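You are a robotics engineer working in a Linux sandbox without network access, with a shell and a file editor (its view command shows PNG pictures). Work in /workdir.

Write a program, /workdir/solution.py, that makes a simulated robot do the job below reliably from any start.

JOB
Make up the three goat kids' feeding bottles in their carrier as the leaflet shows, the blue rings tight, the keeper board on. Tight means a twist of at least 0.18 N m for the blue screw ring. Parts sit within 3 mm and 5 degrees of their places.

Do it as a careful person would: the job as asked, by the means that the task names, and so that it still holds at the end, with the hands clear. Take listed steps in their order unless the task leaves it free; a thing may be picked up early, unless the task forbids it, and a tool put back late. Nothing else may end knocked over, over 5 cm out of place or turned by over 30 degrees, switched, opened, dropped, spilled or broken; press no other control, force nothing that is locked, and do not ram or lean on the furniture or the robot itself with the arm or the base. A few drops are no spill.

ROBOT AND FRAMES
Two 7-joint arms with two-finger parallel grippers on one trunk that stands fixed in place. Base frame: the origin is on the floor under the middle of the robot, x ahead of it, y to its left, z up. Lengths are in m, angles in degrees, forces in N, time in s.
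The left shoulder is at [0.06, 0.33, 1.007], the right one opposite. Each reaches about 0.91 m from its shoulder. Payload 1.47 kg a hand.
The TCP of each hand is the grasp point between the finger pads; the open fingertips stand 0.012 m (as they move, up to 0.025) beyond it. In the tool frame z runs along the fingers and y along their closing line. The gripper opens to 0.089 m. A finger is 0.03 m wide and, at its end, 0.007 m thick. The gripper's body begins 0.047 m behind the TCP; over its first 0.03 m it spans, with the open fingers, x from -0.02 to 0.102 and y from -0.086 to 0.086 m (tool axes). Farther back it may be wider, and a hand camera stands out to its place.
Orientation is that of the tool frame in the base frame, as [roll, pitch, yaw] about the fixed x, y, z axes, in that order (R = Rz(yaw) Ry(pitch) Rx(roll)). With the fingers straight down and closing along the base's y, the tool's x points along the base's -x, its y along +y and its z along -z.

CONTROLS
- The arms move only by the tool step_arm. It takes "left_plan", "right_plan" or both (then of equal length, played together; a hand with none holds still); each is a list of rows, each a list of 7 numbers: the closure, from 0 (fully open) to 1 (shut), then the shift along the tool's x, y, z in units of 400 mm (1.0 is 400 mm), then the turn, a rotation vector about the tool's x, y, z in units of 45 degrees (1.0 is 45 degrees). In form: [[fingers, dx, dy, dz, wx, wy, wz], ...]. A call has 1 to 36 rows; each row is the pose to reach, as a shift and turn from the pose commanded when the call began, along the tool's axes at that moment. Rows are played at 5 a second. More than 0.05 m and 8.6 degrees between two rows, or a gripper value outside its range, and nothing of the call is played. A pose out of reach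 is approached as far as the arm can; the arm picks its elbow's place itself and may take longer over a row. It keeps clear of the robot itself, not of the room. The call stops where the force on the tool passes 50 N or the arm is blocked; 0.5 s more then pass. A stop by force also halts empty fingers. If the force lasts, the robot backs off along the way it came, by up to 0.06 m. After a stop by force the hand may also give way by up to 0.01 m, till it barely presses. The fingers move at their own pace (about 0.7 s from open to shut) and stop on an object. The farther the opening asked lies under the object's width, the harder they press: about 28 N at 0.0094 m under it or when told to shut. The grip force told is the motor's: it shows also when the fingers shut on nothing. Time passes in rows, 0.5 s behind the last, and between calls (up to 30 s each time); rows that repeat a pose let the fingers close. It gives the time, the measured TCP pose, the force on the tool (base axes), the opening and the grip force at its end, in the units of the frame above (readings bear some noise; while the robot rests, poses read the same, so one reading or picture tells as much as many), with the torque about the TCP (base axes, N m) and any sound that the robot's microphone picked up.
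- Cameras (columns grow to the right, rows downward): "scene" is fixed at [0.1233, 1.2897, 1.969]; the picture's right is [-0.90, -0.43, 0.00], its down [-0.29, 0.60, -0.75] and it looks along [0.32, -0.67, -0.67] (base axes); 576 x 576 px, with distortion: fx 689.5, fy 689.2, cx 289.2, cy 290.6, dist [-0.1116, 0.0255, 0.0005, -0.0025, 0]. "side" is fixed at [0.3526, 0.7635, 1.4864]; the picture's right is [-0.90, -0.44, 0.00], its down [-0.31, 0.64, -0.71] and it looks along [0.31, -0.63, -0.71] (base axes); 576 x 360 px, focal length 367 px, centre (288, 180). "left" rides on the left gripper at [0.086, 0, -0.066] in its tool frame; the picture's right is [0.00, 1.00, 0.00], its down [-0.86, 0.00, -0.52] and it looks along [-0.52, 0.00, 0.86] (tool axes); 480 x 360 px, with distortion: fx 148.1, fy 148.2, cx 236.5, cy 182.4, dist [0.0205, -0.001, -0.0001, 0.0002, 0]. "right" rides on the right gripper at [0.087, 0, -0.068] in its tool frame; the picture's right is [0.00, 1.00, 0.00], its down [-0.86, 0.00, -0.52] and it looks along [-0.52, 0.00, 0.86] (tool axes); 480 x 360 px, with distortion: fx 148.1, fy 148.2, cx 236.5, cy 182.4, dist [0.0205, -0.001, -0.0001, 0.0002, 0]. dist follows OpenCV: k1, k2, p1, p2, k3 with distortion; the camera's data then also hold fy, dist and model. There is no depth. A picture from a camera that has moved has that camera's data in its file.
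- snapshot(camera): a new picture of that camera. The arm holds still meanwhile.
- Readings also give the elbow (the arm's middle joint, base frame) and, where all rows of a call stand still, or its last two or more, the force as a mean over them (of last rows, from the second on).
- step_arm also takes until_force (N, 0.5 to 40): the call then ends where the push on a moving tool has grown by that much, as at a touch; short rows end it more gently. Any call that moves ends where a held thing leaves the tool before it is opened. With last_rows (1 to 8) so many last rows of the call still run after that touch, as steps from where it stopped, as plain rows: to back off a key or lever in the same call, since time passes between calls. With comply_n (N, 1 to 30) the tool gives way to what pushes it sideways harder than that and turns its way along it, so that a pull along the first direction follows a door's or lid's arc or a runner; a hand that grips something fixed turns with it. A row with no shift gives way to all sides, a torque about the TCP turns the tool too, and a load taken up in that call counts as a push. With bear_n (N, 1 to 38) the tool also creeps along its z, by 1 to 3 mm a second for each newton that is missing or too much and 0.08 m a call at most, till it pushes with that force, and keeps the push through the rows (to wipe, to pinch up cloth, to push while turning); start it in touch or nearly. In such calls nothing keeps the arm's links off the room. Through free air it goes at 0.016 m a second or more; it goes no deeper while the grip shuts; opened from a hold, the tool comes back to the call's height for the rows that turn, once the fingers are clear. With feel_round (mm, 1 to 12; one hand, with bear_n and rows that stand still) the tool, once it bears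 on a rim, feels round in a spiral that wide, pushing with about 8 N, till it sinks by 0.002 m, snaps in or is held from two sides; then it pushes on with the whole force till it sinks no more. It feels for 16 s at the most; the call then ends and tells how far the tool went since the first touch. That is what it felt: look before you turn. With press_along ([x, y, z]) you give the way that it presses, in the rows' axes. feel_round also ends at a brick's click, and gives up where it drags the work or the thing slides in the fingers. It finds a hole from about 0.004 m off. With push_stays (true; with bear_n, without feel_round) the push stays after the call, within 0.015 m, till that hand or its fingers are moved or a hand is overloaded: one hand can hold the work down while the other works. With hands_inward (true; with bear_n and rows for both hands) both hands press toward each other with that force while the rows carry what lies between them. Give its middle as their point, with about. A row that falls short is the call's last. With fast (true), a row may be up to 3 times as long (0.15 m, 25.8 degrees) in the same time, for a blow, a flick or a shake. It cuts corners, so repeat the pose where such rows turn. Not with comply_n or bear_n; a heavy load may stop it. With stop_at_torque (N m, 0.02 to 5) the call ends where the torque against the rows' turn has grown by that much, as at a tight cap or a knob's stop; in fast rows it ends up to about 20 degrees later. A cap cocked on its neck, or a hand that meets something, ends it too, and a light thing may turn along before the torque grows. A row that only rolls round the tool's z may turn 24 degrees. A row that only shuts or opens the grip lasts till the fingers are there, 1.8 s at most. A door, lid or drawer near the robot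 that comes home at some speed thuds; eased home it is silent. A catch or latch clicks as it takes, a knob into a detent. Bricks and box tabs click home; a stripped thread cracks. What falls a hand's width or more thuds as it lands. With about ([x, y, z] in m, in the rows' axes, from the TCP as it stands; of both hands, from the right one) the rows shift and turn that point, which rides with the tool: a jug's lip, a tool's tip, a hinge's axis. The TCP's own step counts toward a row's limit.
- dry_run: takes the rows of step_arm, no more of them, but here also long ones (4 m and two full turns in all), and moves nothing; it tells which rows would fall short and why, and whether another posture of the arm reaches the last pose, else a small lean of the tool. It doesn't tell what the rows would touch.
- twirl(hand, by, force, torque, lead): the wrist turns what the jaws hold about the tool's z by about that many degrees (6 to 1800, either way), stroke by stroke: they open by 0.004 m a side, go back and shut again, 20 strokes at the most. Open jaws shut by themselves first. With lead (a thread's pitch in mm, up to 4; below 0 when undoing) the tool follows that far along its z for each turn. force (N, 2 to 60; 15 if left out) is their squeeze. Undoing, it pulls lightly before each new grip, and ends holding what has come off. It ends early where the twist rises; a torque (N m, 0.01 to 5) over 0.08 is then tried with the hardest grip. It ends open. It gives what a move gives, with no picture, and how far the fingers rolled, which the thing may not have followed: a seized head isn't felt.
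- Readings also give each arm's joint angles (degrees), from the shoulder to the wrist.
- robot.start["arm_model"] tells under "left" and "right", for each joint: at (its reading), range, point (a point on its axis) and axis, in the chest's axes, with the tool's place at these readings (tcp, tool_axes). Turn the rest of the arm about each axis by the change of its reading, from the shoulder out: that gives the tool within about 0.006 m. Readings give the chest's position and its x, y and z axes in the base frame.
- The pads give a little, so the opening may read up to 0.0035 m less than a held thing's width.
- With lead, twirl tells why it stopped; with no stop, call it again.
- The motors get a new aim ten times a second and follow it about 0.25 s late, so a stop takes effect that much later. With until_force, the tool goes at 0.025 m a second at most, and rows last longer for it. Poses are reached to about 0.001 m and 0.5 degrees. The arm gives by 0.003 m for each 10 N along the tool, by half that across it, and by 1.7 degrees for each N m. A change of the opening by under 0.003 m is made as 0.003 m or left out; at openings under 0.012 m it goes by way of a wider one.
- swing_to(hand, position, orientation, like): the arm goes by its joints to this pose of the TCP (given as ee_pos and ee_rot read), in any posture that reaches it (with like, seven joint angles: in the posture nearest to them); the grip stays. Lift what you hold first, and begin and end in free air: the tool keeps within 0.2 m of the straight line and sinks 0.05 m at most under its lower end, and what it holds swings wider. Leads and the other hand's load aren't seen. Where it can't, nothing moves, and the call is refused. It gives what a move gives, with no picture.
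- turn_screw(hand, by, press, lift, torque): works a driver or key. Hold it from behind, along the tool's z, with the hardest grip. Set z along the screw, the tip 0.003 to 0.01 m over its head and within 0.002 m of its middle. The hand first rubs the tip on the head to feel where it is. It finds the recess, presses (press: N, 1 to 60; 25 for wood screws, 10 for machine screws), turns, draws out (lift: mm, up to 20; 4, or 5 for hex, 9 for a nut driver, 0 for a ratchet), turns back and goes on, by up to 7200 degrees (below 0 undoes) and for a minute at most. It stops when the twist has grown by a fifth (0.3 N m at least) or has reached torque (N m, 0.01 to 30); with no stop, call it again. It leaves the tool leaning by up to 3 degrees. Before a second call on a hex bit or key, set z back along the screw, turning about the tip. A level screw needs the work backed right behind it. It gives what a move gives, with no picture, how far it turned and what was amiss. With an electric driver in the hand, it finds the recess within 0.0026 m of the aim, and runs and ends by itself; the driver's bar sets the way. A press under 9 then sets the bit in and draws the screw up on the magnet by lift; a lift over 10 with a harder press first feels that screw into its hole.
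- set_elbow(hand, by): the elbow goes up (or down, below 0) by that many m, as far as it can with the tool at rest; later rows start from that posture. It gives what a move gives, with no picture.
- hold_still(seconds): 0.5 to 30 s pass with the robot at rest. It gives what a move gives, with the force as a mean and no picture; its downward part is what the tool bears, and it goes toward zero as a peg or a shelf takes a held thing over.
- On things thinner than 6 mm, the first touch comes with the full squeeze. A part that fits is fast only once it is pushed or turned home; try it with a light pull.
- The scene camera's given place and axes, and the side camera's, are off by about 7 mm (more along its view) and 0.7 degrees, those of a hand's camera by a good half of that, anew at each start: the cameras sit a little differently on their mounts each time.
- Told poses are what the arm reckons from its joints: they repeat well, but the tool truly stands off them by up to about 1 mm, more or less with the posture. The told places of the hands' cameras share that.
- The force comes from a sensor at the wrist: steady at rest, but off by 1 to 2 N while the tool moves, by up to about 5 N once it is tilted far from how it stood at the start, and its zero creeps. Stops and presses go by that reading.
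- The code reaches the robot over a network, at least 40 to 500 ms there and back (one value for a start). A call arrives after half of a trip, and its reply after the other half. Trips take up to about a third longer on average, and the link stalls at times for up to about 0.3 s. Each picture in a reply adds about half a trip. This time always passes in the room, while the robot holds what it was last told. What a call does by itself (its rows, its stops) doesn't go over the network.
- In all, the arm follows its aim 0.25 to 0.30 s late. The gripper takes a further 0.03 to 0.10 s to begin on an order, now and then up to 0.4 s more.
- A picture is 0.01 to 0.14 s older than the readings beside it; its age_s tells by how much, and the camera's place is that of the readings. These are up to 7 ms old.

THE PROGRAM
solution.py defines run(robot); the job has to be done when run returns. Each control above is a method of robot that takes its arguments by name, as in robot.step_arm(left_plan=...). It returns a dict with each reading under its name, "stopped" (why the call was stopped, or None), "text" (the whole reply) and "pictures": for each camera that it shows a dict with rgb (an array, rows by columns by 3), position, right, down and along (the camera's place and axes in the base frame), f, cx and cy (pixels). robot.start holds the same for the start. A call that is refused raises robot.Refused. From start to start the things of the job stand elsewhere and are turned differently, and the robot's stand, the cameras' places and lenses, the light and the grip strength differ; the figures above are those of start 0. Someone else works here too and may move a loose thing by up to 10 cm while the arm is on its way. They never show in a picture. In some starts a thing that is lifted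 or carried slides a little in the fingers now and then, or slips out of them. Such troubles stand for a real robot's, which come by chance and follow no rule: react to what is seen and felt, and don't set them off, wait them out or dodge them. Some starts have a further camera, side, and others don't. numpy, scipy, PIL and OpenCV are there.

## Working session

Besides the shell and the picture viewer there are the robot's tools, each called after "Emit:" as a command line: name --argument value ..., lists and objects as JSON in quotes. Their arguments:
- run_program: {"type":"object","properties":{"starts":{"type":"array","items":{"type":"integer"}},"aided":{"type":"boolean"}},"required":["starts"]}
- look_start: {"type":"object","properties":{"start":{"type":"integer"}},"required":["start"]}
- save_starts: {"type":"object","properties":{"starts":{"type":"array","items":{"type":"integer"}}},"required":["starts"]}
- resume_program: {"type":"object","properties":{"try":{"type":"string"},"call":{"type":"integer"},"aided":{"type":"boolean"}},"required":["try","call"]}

Start 0 reads:
clock: 0.0
left_ee_pos: [0.3606, 0.1537, 1.1062]
left_ee_rot: [-180.0, 0.0, 180.0]
left_wrist_force: [0.0, 0.0, 0.0]
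left_moment: [0.0, 0.0, 0.0]
left_opening: 0.0889
left_grip_force: 0.0
left_joint angles: [61.0, -27.2, -22.7, 117.6, -10.2, 87.8, -139.0]
left_elbow: [0.0339, 0.4191, 1.29]
right_ee_pos: [0.4242, -0.1837, 1.0285]
right_ee_rot: [-180.0, 0.0, -179.9]
right_wrist_force: [0.0, 0.0, 0.0]
right_moment: [0.0, 0.0, 0.0]
right_opening: 0.0889
right_grip_force: 0.1
right_joint angles: [81.4, -27.8, -49.1, 123.0, -21.2, 77.0, -139.3]
right_elbow: [0.0831, -0.4409, 1.2817]
chest position: [0.0001, -0.0001, 1.0071]
chest axes: [[1.0, 0.0, 0.0], [0.0, 1.0, 0.0], [0.0, 0.0, 1.0]]
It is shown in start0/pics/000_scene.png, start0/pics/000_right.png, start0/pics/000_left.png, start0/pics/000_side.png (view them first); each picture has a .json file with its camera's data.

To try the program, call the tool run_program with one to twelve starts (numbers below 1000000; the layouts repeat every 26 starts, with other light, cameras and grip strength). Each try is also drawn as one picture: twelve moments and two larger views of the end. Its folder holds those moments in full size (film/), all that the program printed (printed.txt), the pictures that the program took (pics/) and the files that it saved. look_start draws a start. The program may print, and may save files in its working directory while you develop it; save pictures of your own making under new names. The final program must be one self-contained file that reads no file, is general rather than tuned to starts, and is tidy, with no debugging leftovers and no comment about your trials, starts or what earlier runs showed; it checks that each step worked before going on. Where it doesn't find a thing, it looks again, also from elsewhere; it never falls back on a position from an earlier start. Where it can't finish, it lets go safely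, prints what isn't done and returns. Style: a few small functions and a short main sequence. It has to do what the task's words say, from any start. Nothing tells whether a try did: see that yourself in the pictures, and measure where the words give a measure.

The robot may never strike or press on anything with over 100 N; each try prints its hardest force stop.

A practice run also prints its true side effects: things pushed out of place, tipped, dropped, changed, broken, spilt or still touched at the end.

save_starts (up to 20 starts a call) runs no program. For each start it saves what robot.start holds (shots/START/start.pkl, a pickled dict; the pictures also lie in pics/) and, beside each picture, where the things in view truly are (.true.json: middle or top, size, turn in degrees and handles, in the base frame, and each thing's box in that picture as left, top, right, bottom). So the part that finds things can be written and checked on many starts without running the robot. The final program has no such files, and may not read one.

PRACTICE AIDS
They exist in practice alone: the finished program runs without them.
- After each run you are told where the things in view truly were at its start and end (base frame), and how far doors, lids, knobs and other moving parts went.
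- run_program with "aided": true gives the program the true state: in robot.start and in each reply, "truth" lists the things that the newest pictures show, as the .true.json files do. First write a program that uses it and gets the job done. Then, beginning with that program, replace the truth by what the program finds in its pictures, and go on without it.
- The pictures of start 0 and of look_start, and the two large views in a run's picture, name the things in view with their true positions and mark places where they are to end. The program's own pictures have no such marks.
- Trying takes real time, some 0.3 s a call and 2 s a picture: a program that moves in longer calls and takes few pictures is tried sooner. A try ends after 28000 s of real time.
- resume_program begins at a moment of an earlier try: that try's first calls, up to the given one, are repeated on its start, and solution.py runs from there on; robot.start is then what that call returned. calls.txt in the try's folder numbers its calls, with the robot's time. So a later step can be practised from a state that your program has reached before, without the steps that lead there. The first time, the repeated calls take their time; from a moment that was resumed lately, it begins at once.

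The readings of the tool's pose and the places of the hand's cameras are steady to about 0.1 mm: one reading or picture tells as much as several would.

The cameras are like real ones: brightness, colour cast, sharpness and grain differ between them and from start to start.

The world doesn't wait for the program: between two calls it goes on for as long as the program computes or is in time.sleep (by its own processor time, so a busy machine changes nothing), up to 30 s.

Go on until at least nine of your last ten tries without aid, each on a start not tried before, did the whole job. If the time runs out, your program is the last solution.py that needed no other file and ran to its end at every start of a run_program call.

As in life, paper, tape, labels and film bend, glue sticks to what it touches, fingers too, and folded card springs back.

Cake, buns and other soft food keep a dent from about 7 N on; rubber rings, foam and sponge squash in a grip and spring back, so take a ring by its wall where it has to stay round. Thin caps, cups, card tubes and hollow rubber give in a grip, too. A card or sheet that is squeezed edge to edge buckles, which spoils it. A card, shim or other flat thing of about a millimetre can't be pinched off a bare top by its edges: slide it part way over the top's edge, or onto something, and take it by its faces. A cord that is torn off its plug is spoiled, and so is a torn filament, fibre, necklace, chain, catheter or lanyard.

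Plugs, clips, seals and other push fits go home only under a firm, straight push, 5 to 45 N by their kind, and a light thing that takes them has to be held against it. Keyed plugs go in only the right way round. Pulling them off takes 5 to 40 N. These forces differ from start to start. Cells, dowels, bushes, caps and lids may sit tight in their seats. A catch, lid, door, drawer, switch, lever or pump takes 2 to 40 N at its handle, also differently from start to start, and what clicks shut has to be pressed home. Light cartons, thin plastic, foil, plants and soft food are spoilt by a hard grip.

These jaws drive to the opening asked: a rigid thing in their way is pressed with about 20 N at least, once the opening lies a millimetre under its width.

```bash
cd /workdir; ls -laR . | head -50; cat start0/pics/*.json
```

```text
.:
total 16
drwxr-xr-x  4 agent agent 4096 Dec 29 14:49 .
drwxr-xr-x 22 root  root  4096 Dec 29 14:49 ..
drwxr-xr-x  2 agent agent 4096 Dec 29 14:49 pics
drwxr-xr-x  3 agent agent 4096 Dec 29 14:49 start0

./pics:
total 8
drwxr-xr-x 2 agent agent 4096 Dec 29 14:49 .
drwxr-xr-x 4 agent agent 4096 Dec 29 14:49 ..

./start0:
total 12
drwxr-xr-x 3 agent agent 4096 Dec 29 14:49 .
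drwxr-xr-x 4 agent agent 4096 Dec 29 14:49 ..
drwxr-xr-x 2 agent agent 4096 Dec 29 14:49 pics

./start0/pics:
total 1316
drwxr-xr-x 2 agent agent   4096 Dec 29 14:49 .
drwxr-xr-x 3 agent agent   4096 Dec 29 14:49 ..
-rw-r--r-- 1 agent agent    275 Jan  1  1970 000_left.json
-rw-r--r-- 1 agent agent 261064 Jan  1  1970 000_left.png
-rw-r--r-- 1 agent agent    271 Jan  1  1970 000_right.json
-rw-r--r-- 1 agent agent 251215 Jan  1  1970 000_right.png
-rw-r--r-- 1 agent agent    277 Jan  1  1970 000_scene.json
-rw-r--r-- 1 agent agent 472694 Jan  1  1970 000_scene.png
-rw-r--r-- 1 agent agent    196 Jan  1  1970 000_side.json
-rw-r--r-- 1 agent agent 329986 Jan  1  1970 000_side.png
{"position": [0.2747, 0.1532, 1.1727], "right": [-0.0003, 1.0, -0.0009], "down": [0.8552, 0.0009, 0.5184], "along": [0.5184, -0.0006, -0.8552], "f": 148.1, "cx": 236.5, "cy": 182.4, "fy": 148.2, "dist": [0.0205, -0.001, -0.0001, 0.0002, 0], "model": "radial", "age_s": 0.079}{"position": [0.3376, -0.1836, 1.0957], "right": [-0.002, 1.0, -0.0011], "down": [0.8551, 0.0022, 0.5184], "along": [0.5185, 0.0, -0.8551], "f": 148.1, "cx": 236.5, "cy": 182.4, "fy": 148.2, "dist": [0.0205, -0.001, -0.0001, 0.0002, 0], "model": "radial", "age_s": 0.094}{"position": [0.1233, 1.2897, 1.969], "right": [-0.9018, -0.4321, 0.0], "down": [-0.2876, 0.6002, -0.7464], "along": [0.3225, -0.6731, -0.6655], "f": 689.5, "cx": 289.2, "cy": 290.6, "fy": 689.2, "dist": [-0.1116, 0.0255, 0.0005, -0.0025, 0], "model": "radial", "age_s": 0.105}{"position": [0.3526, 0.7635, 1.4864], "right": [-0.898, -0.44, 0.0], "down": [-0.3114, 0.6355, -0.7065], "along": [0.3109, -0.6344, -0.7077], "f": 366.6, "cx": 288.0, "cy": 180.0, "age_s": 0.099}
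```

View /workdir/start0/pics/000_scene.png

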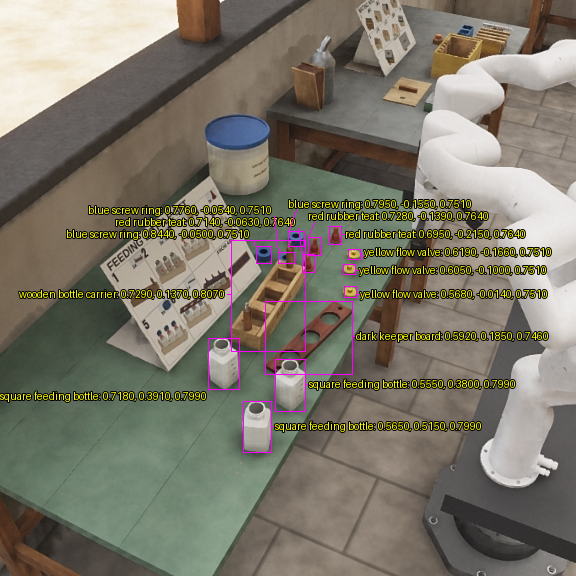

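View /workdir/start0/pics/000_right.png

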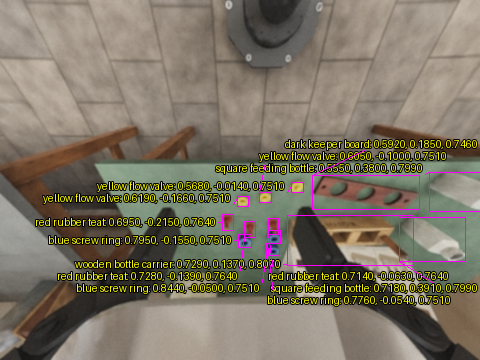

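View /workdir/start0/pics/000_left.png

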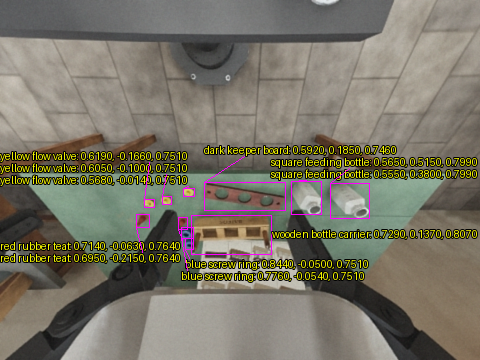

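View /workdir/start0/pics/000_side.png

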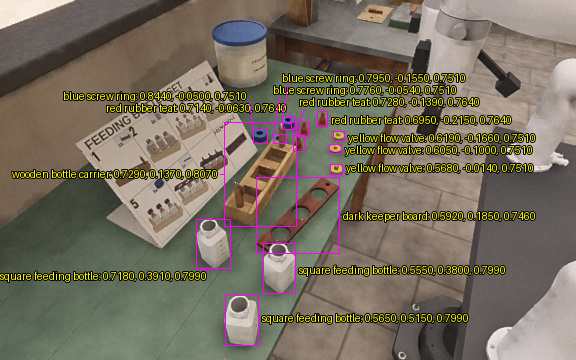

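Emit:
save_starts --starts '[0,1,2,3,4,5,6,7,8,9,10,11,12]'

```text
shots/0: start.pkl, pics/000_scene.true.json, pics/000_right.true.json, pics/000_left.true.json, pics/000_side.true.json
shots/1: start.pkl, pics/000_scene.true.json, pics/000_right.true.json, pics/000_left.true.json, pics/000_side.true.json
shots/2: start.pkl, pics/000_scene.true.json, pics/000_right.true.json, pics/000_left.true.json, pics/000_side.true.json
shots/3: start.pkl, pics/000_scene.true.json, pics/000_right.true.json, pics/000_left.true.json, pics/000_side.true.json
shots/4: start.pkl, pics/000_scene.true.json, pics/000_right.true.json, pics/000_left.true.json, pics/000_side.true.json
shots/5: start.pkl, pics/000_scene.true.json, pics/000_right.true.json, pics/000_left.true.json, pics/000_side.true.json
shots/6: start.pkl, pics/000_scene.true.json, pics/000_right.true.json, pics/000_left.true.json, pics/000_side.true.json
shots/7: start.pkl, pics/000_scene.true.json, pics/000_right.true.json, pics/000_left.true.json, pics/000_side.true.json
shots/8: start.pkl, pics/000_scene.true.json, pics/000_right.true.json, pics/000_left.true.json, pics/000_side.true.json
shots/9: start.pkl, pics/000_scene.true.json, pics/000_right.true.json, pics/000_left.true.json, pics/000_side.true.json
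shots/10: start.pkl, pics/000_scene.true.json, pics/000_right.true.json, pics/000_left.true.json, pics/000_side.true.json
shots/11: start.pkl, pics/000_scene.true.json, pics/000_right.true.json, pics/000_left.true.json, pics/000_side.true.json
shots/12: start.pkl, pics/000_scene.true.json, pics/000_right.true.json, pics/000_left.true.json, pics/000_side.true.json
```

```bash
cd /workdir; ls; ls -R shots | head -40; nproc; free -g; python3 -c "import cv2, scipy, numpy; print(cv2.__version__, scipy.__version__, numpy.__version__)"; pip list 2>/dev/null
```

```text
pics
shots
start0
shots:
0
1
10
11
12
2
3
4
5
6
7
8
9

shots/0:
pics
start.pkl

shots/0/pics:
000_left.json
000_left.png
000_left.true.json
000_right.json
000_right.png
000_right.true.json
000_scene.json
000_scene.png
000_scene.true.json
000_side.json
000_side.png
000_side.true.json

shots/1:
pics
start.pkl

shots/1/pics:
000_left.json
000_left.png
2
               total        used        free      shared  buff/cache   available
Mem:               3           0           3           0           0           3
Swap:              0           0           0
4.12.0 1.16.1 2.3.5
```

```bash
cd /workdir; cat shots/0/pics/000_scene.true.json; python3 -c "
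import pickle
d=pickle.load(open('shots/0/start.pkl','rb'))
for k,v in d.items():
    if k=='pictures':
        for c,p in v.items(): print(c,{a:(b if a!='rgb' else b.shape) for a,b in p.items()})
    else: print(k,v)
"
```

```text
{"time_s": 0.0, "things": [{"name": "wooden bottle carrier", "centre": [0.729, 0.137, 0.807], "size": [0.284, 0.078, 0.135], "yaw": -87.0, "tilt": 0, "foot_top_z": [0.74, 0.875], "box": [231, 240, 305, 351]}, {"name": "square feeding bottle", "centre": [0.555, 0.38, 0.799], "size": [0.052, 0.052, 0.118], "yaw": -103.0, "tilt": 0, "foot_top_z": [0.74, 0.858], "box": [275, 359, 305, 411]}, {"name": "yellow flow valve", "centre": [0.568, -0.014, 0.751], "size": [0.035, 0.035, 0.023], "yaw": -116.0, "tilt": 0, "foot_top_z": [0.74, 0.763], "box": [344, 286, 356, 297]}, {"name": "red rubber teat", "centre": [0.714, -0.063, 0.764], "size": [0.035, 0.035, 0.048], "yaw": -65.0, "tilt": 0, "foot_top_z": [0.74, 0.788], "box": [302, 254, 314, 272]}, {"name": "square feeding bottle", "centre": [0.565, 0.515, 0.799], "size": [0.052, 0.052, 0.118], "yaw": -71.0, "tilt": 0, "foot_top_z": [0.74, 0.858], "box": [243, 401, 271, 452]}, {"name": "yellow flow valve", "centre": [0.605, -0.1, 0.751], "size": [0.035, 0.035, 0.023], "yaw": -87.0, "tilt": 0, "foot_top_z": [0.74, 0.763], "box": [343, 264, 355, 274]}, {"name": "red rubber teat", "centre": [0.728, -0.139, 0.764], "size": [0.035, 0.035, 0.048], "yaw": -98.0, "tilt": 0, "foot_top_z": [0.74, 0.788], "box": [308, 237, 321, 255]}, {"name": "square feeding bottle", "centre": [0.718, 0.391, 0.799], "size": [0.052, 0.052, 0.118], "yaw": -105.0, "tilt": 0, "foot_top_z": [0.74, 0.858], "box": [208, 338, 239, 389]}, {"name": "yellow flow valve", "centre": [0.619, -0.166, 0.751], "size": [0.035, 0.035, 0.023], "yaw":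 -71.0, "tilt": 0, "foot_top_z": [0.74, 0.763], "box": [348, 249, 360, 259]}, {"name": "red rubber teat", "centre": [0.695, -0.215, 0.764], "size": [0.035, 0.035, 0.048], "yaw": -81.0, "tilt": 0, "foot_top_z": [0.74, 0.788], "box": [329, 226, 341, 244]}, {"name": "dark keeper board", "centre": [0.592, 0.185, 0.746], "size": [0.284, 0.059, 0.012], "yaw": -101.0, "tilt": 0, "foot_top_z": [0.74, 0.752], "box": [265, 301, 352, 374]}, {"name": "blue screw ring", "centre": [0.844, -0.05, 0.751], "size": [0.044, 0.044, 0.022], "yaw": 24.0, "tilt": 0, "foot_top_z": [0.74, 0.762], "box": [256, 246, 271, 263]}, {"name": "blue screw ring", "centre": [0.776, -0.054, 0.751], "size": [0.044, 0.044, 0.022], "yaw": -4.0, "tilt": 0, "foot_top_z": [0.74, 0.762], "box": [278, 252, 294, 263]}, {"name": "blue screw ring", "centre": [0.795, -0.155, 0.751], "size": [0.044, 0.044, 0.022], "yaw": -22.0, "tilt": 0, "foot_top_z": [0.74, 0.762], "box": [288, 231, 304, 246]}]}stopped None
text clock: 0.0
left_ee_pos: [0.3606, 0.1537, 1.1062]
left_ee_rot: [-180.0, 0.0, 180.0]
left_wrist_force: [0.0, 0.0, 0.0]
left_moment: [0.0, 0.0, 0.0]
left_opening: 0.0889
left_grip_force: 0.0
left_joint angles: [61.0, -27.2, -22.7, 117.6, -10.2, 87.8, -139.0]
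left_elbow: [0.0339, 0.4191, 1.29]
right_ee_pos: [0.4242, -0.1837, 1.0285]
right_ee_rot: [-180.0, 0.0, -179.9]
right_wrist_force: [0.0, 0.0, 0.0]
right_moment: [0.0, 0.0, 0.0]
right_opening: 0.0889
right_grip_force: 0.1
right_joint angles: [81.4, -27.8, -49.1, 123.0, -21.2, 77.0, -139.3]
right_elbow: [0.0831, -0.4409, 1.2817]
chest position: [0.0001, -0.0001, 1.0071]
chest axes: [[1.0, 0.0, 0.0], [0.0, 1.0, 0.0], [0.0, 0.0, 1.0]]
clock 0.0
left_ee_pos [0.3606, 0.1537, 1.1062]
left_ee_rot [-180.0, 0.0, 180.0]
left_wrist_force [0.0, 0.0, 0.0]
left_moment [0.0, 0.0, 0.0]
left_opening 0.0889
left_grip_force 0.0
left_joint angles [61.0, -27.2, -22.7, 117.6, -10.2, 87.8, -139.0]
left_elbow [0.0339, 0.4191, 1.29]
right_ee_pos [0.4242, -0.1837, 1.0285]
right_ee_rot [-180.0, 0.0, -179.9]
right_wrist_force [0.0, 0.0, 0.0]
right_moment [0.0, 0.0, 0.0]
right_opening 0.0889
right_grip_force 0.1
right_joint angles [81.4, -27.8, -49.1, 123.0, -21.2, 77.0, -139.3]
right_elbow [0.0831, -0.4409, 1.2817]
chest position [0.0001, -0.0001, 1.0071]
chest axes [[1.0, 0.0, 0.0], [0.0, 1.0, 0.0], [0.0, 0.0, 1.0]]
scene {'position': array([0.1233, 1.2897, 1.969 ]), 'right': array([-0.9018, -0.4321,  0.    ]), 'down': array([-0.2876,  0.6002, -0.7464]), 'along': array([ 0.3225, -0.6731, -0.6655]), 'f': 689.5, 'cx': 289.2, 'cy': 290.6, 'fy': 689.2, 'dist': array([-0.1116,  0.0255,  0.0005, -0.0025,  0.    ]), 'model': 'radial', 'age_s': 0.105, 'rgb': (576, 576, 3)}
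right {'position': array([ 0.3376, -0.1836,  1.0957]), 'right': array([-0.002 ,  1.    , -0.0011]), 'down': array([0.8551, 0.0022, 0.5184]), 'along': array([ 0.5185,  0.    , -0.8551]), 'f': 148.1, 'cx': 236.5, 'cy': 182.4, 'fy': 148.2, 'dist': array([ 0.0205, -0.001 , -0.0001,  0.0002,  0.    ]), 'model': 'radial', 'age_s': 0.094, 'rgb': (360, 480, 3)}
left {'position': array([0.2747, 0.1532, 1.1727]), 'right': array([-3.e-04,  1.e+00, -9.e-04]), 'down': array([0.8552, 0.0009, 0.5184]), 'along': array([ 5.184e-01, -6.000e-04, -8.552e-01]), 'f': 148.1, 'cx': 236.5, 'cy': 182.4, 'fy': 148.2, 'dist': array([ 0.0205, -0.001 , -0.0001,  0.0002,  0.    ]), 'model': 'radial', 'age_s': 0.079, 'rgb': (360, 480, 3)}
side {'position': array([0.3526, 0.7635, 1.4864]), 'right': array([-0.898, -0.44 ,  0.   ]), 'down': array([-0.3114,  0.6355, -0.7065]), 'along': array([ 0.3109, -0.6344, -0.7077]), 'f': 366.6, 'cx': 288.0, 'cy': 180.0, 'age_s': 0.099, 'rgb': (360, 576, 3)}
arm_model {'left': {'at': [61.04, -27.24, -22.74, 117.59, -10.19, 87.84, -138.98], 'range': [[-175.0, 175.0], [-116.0, 118.0], [-175.0, 175.0], [-3.0, 181.0], [-175.0, 175.0], [-95.0, 178.0], [-175.0, 175.0]], 'point': [[0.06, 0.33, 0.0], [0.06, 0.33, 0.0], [-0.0049, 0.4473, 0.2605], [0.0337, 0.4195, 0.2827], [0.3032, 0.2034, 0.346], [0.3032, 0.2034, 0.346], [0.3605, 0.1536, 0.249]], 'axis': [[0.0, 0.0, -1.0], [0.875, 0.4841, 0.0], [0.2216, -0.4005, -0.8891], [0.6406, 0.7472, -0.1769], [-0.7542, 0.6555, 0.0377], [0.656, 0.7548, -0.0001], [0.0001, 0.0001, 1.0]], 'slides': [False, False, False, False, False, False, False], 'tcp': [0.3605, 0.1536, 0.0992], 'tool_axes': [[-1.0, -0.0003, 0.0001], [-0.0003, 1.0, -0.0001], [-0.0001, -0.0001, -1.0]]}, 'right': {'at': [81.43, -27.79, -49.1, 122.97, -21.21, 76.99, -139.28],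 'range': [[-175.0, 175.0], [-116.0, 118.0], [-175.0, 175.0], [-3.0, 181.0], [-175.0, 175.0], [-95.0, 178.0], [-175.0, 175.0]], 'point': [[0.06, -0.33, 0.0], [0.06, -0.33, 0.0], [0.0396, -0.4651, 0.2592], [0.0834, -0.4409, 0.2752], [0.3666, -0.2334, 0.2684], [0.3666, -0.2334, 0.2684], [0.4241, -0.1837, 0.1714]], 'axis': [[0.0, 0.0, 1.0], [-0.9888, 0.1491, 0.0], [-0.0695, -0.4611, 0.8846], [-0.5477, 0.7588, 0.3525], [0.7373, 0.6368, -0.2253], [-0.6537, 0.7568, -0.0001], [-0.0001, -0.0002, -1.0]], 'slides': [False, False, False, False, False, False, False], 'tcp': [0.4241, -0.1838, 0.0216], 'tool_axes': [[-1.0, -0.0017, 0.0001], [-0.0017, 1.0, -0.0002], [-0.0001, -0.0002, -1.0]]}}
```

```bash
cd /workdir; mkdir -p tmp; python3 -c "
from PIL import Image
im=Image.open('shots/0/pics/000_scene.png').crop((90,160,390,460)).resize((1200,1200),Image.LANCZOS); im.save('tmp/a.png')
im=Image.open('shots/0/pics/000_side.png').crop((60,50,360,350)).resize((1200,1200),Image.LANCZOS); im.save('tmp/b.png')
"
```

```text
(no output)
```

View /workdir/tmp/a.png

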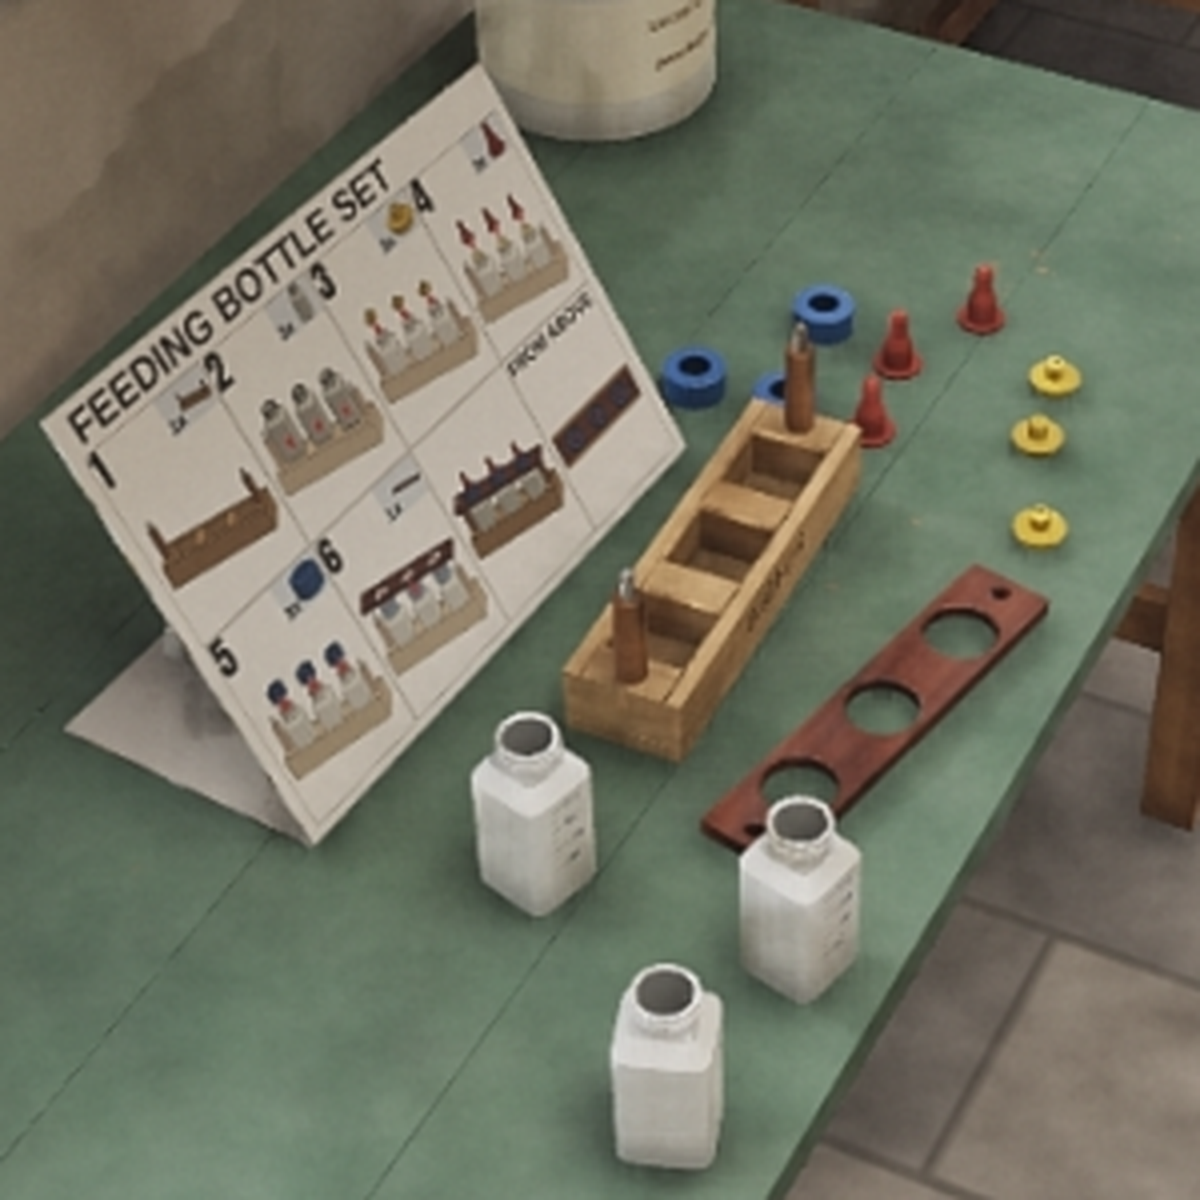

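View /workdir/tmp/b.png

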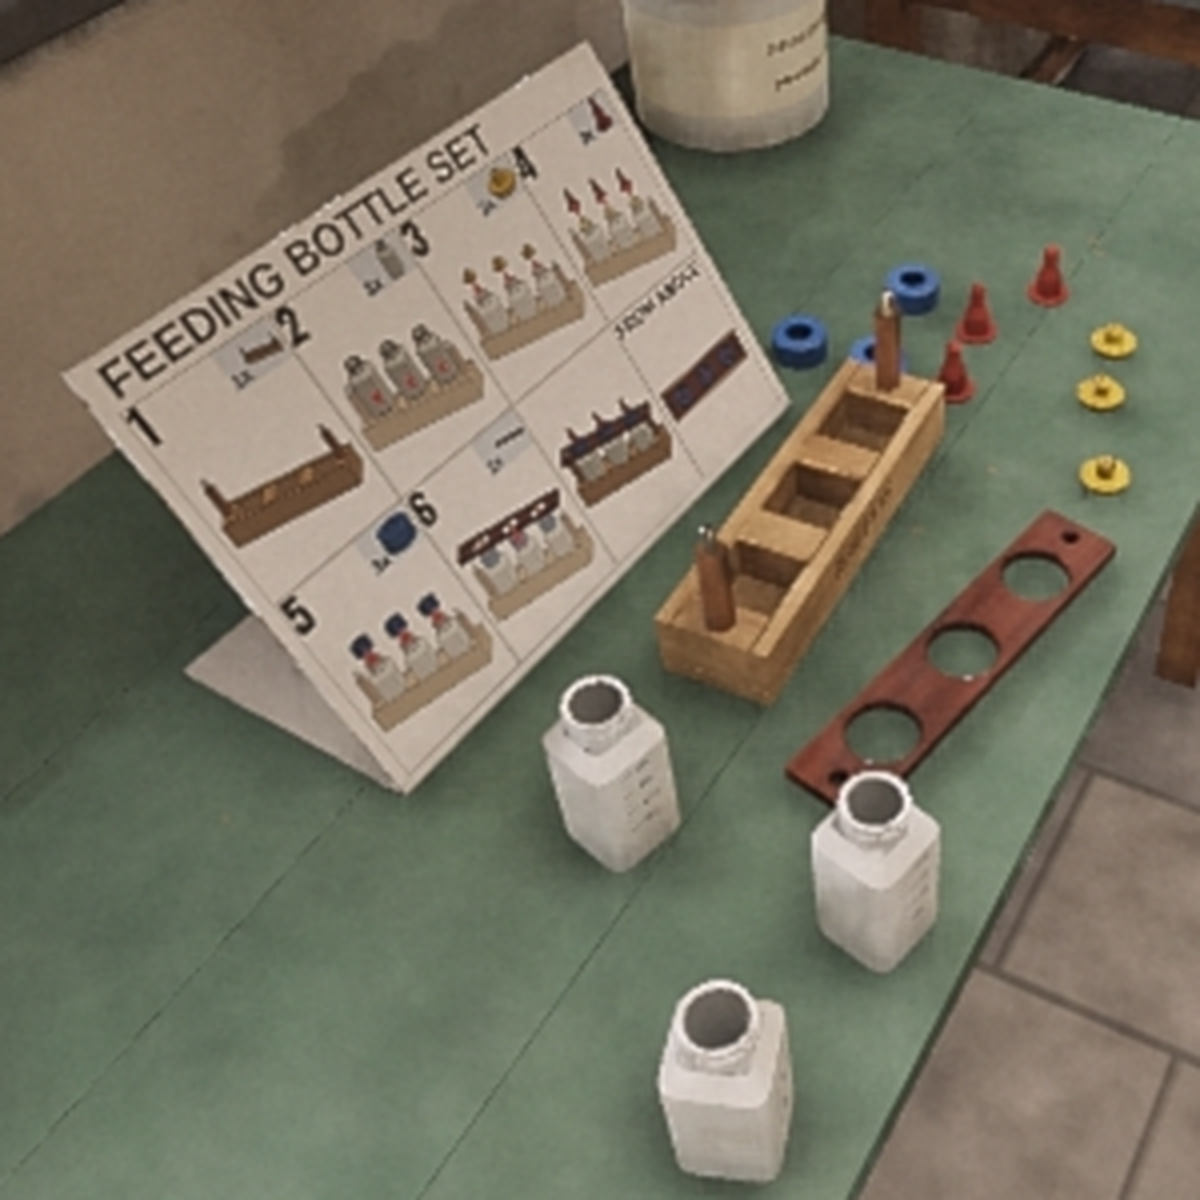

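Emit:
save_starts --starts '[13,14,15,16,17,18,19,20,21,22,23,24,25]'

```text
shots/13: start.pkl, pics/000_scene.true.json, pics/000_right.true.json, pics/000_left.true.json, pics/000_side.true.json
shots/14: start.pkl, pics/000_scene.true.json, pics/000_right.true.json, pics/000_left.true.json, pics/000_side.true.json
shots/15: start.pkl, pics/000_scene.true.json, pics/000_right.true.json, pics/000_left.true.json, pics/000_side.true.json
shots/16: start.pkl, pics/000_scene.true.json, pics/000_right.true.json, pics/000_left.true.json, pics/000_side.true.json
shots/17: start.pkl, pics/000_scene.true.json, pics/000_right.true.json, pics/000_left.true.json, pics/000_side.true.json
shots/18: start.pkl, pics/000_scene.true.json, pics/000_right.true.json, pics/000_left.true.json, pics/000_side.true.json
shots/19: start.pkl, pics/000_scene.true.json, pics/000_right.true.json, pics/000_left.true.json, pics/000_side.true.json
shots/20: start.pkl, pics/000_scene.true.json, pics/000_right.true.json, pics/000_left.true.json, pics/000_side.true.json
shots/21: start.pkl, pics/000_scene.true.json, pics/000_right.true.json, pics/000_left.true.json, pics/000_side.true.json
shots/22: start.pkl, pics/000_scene.true.json, pics/000_right.true.json, pics/000_left.true.json, pics/000_side.true.json
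shots/23: start.pkl, pics/000_scene.true.json, pics/000_right.true.json, pics/000_left.true.json, pics/000_side.true.json
shots/24: start.pkl, pics/000_scene.true.json, pics/000_right.true.json, pics/000_left.true.json, pics/000_side.true.json
shots/25: start.pkl, pics/000_scene.true.json, pics/000_right.true.json, pics/000_left.true.json, pics/000_side.true.json
```

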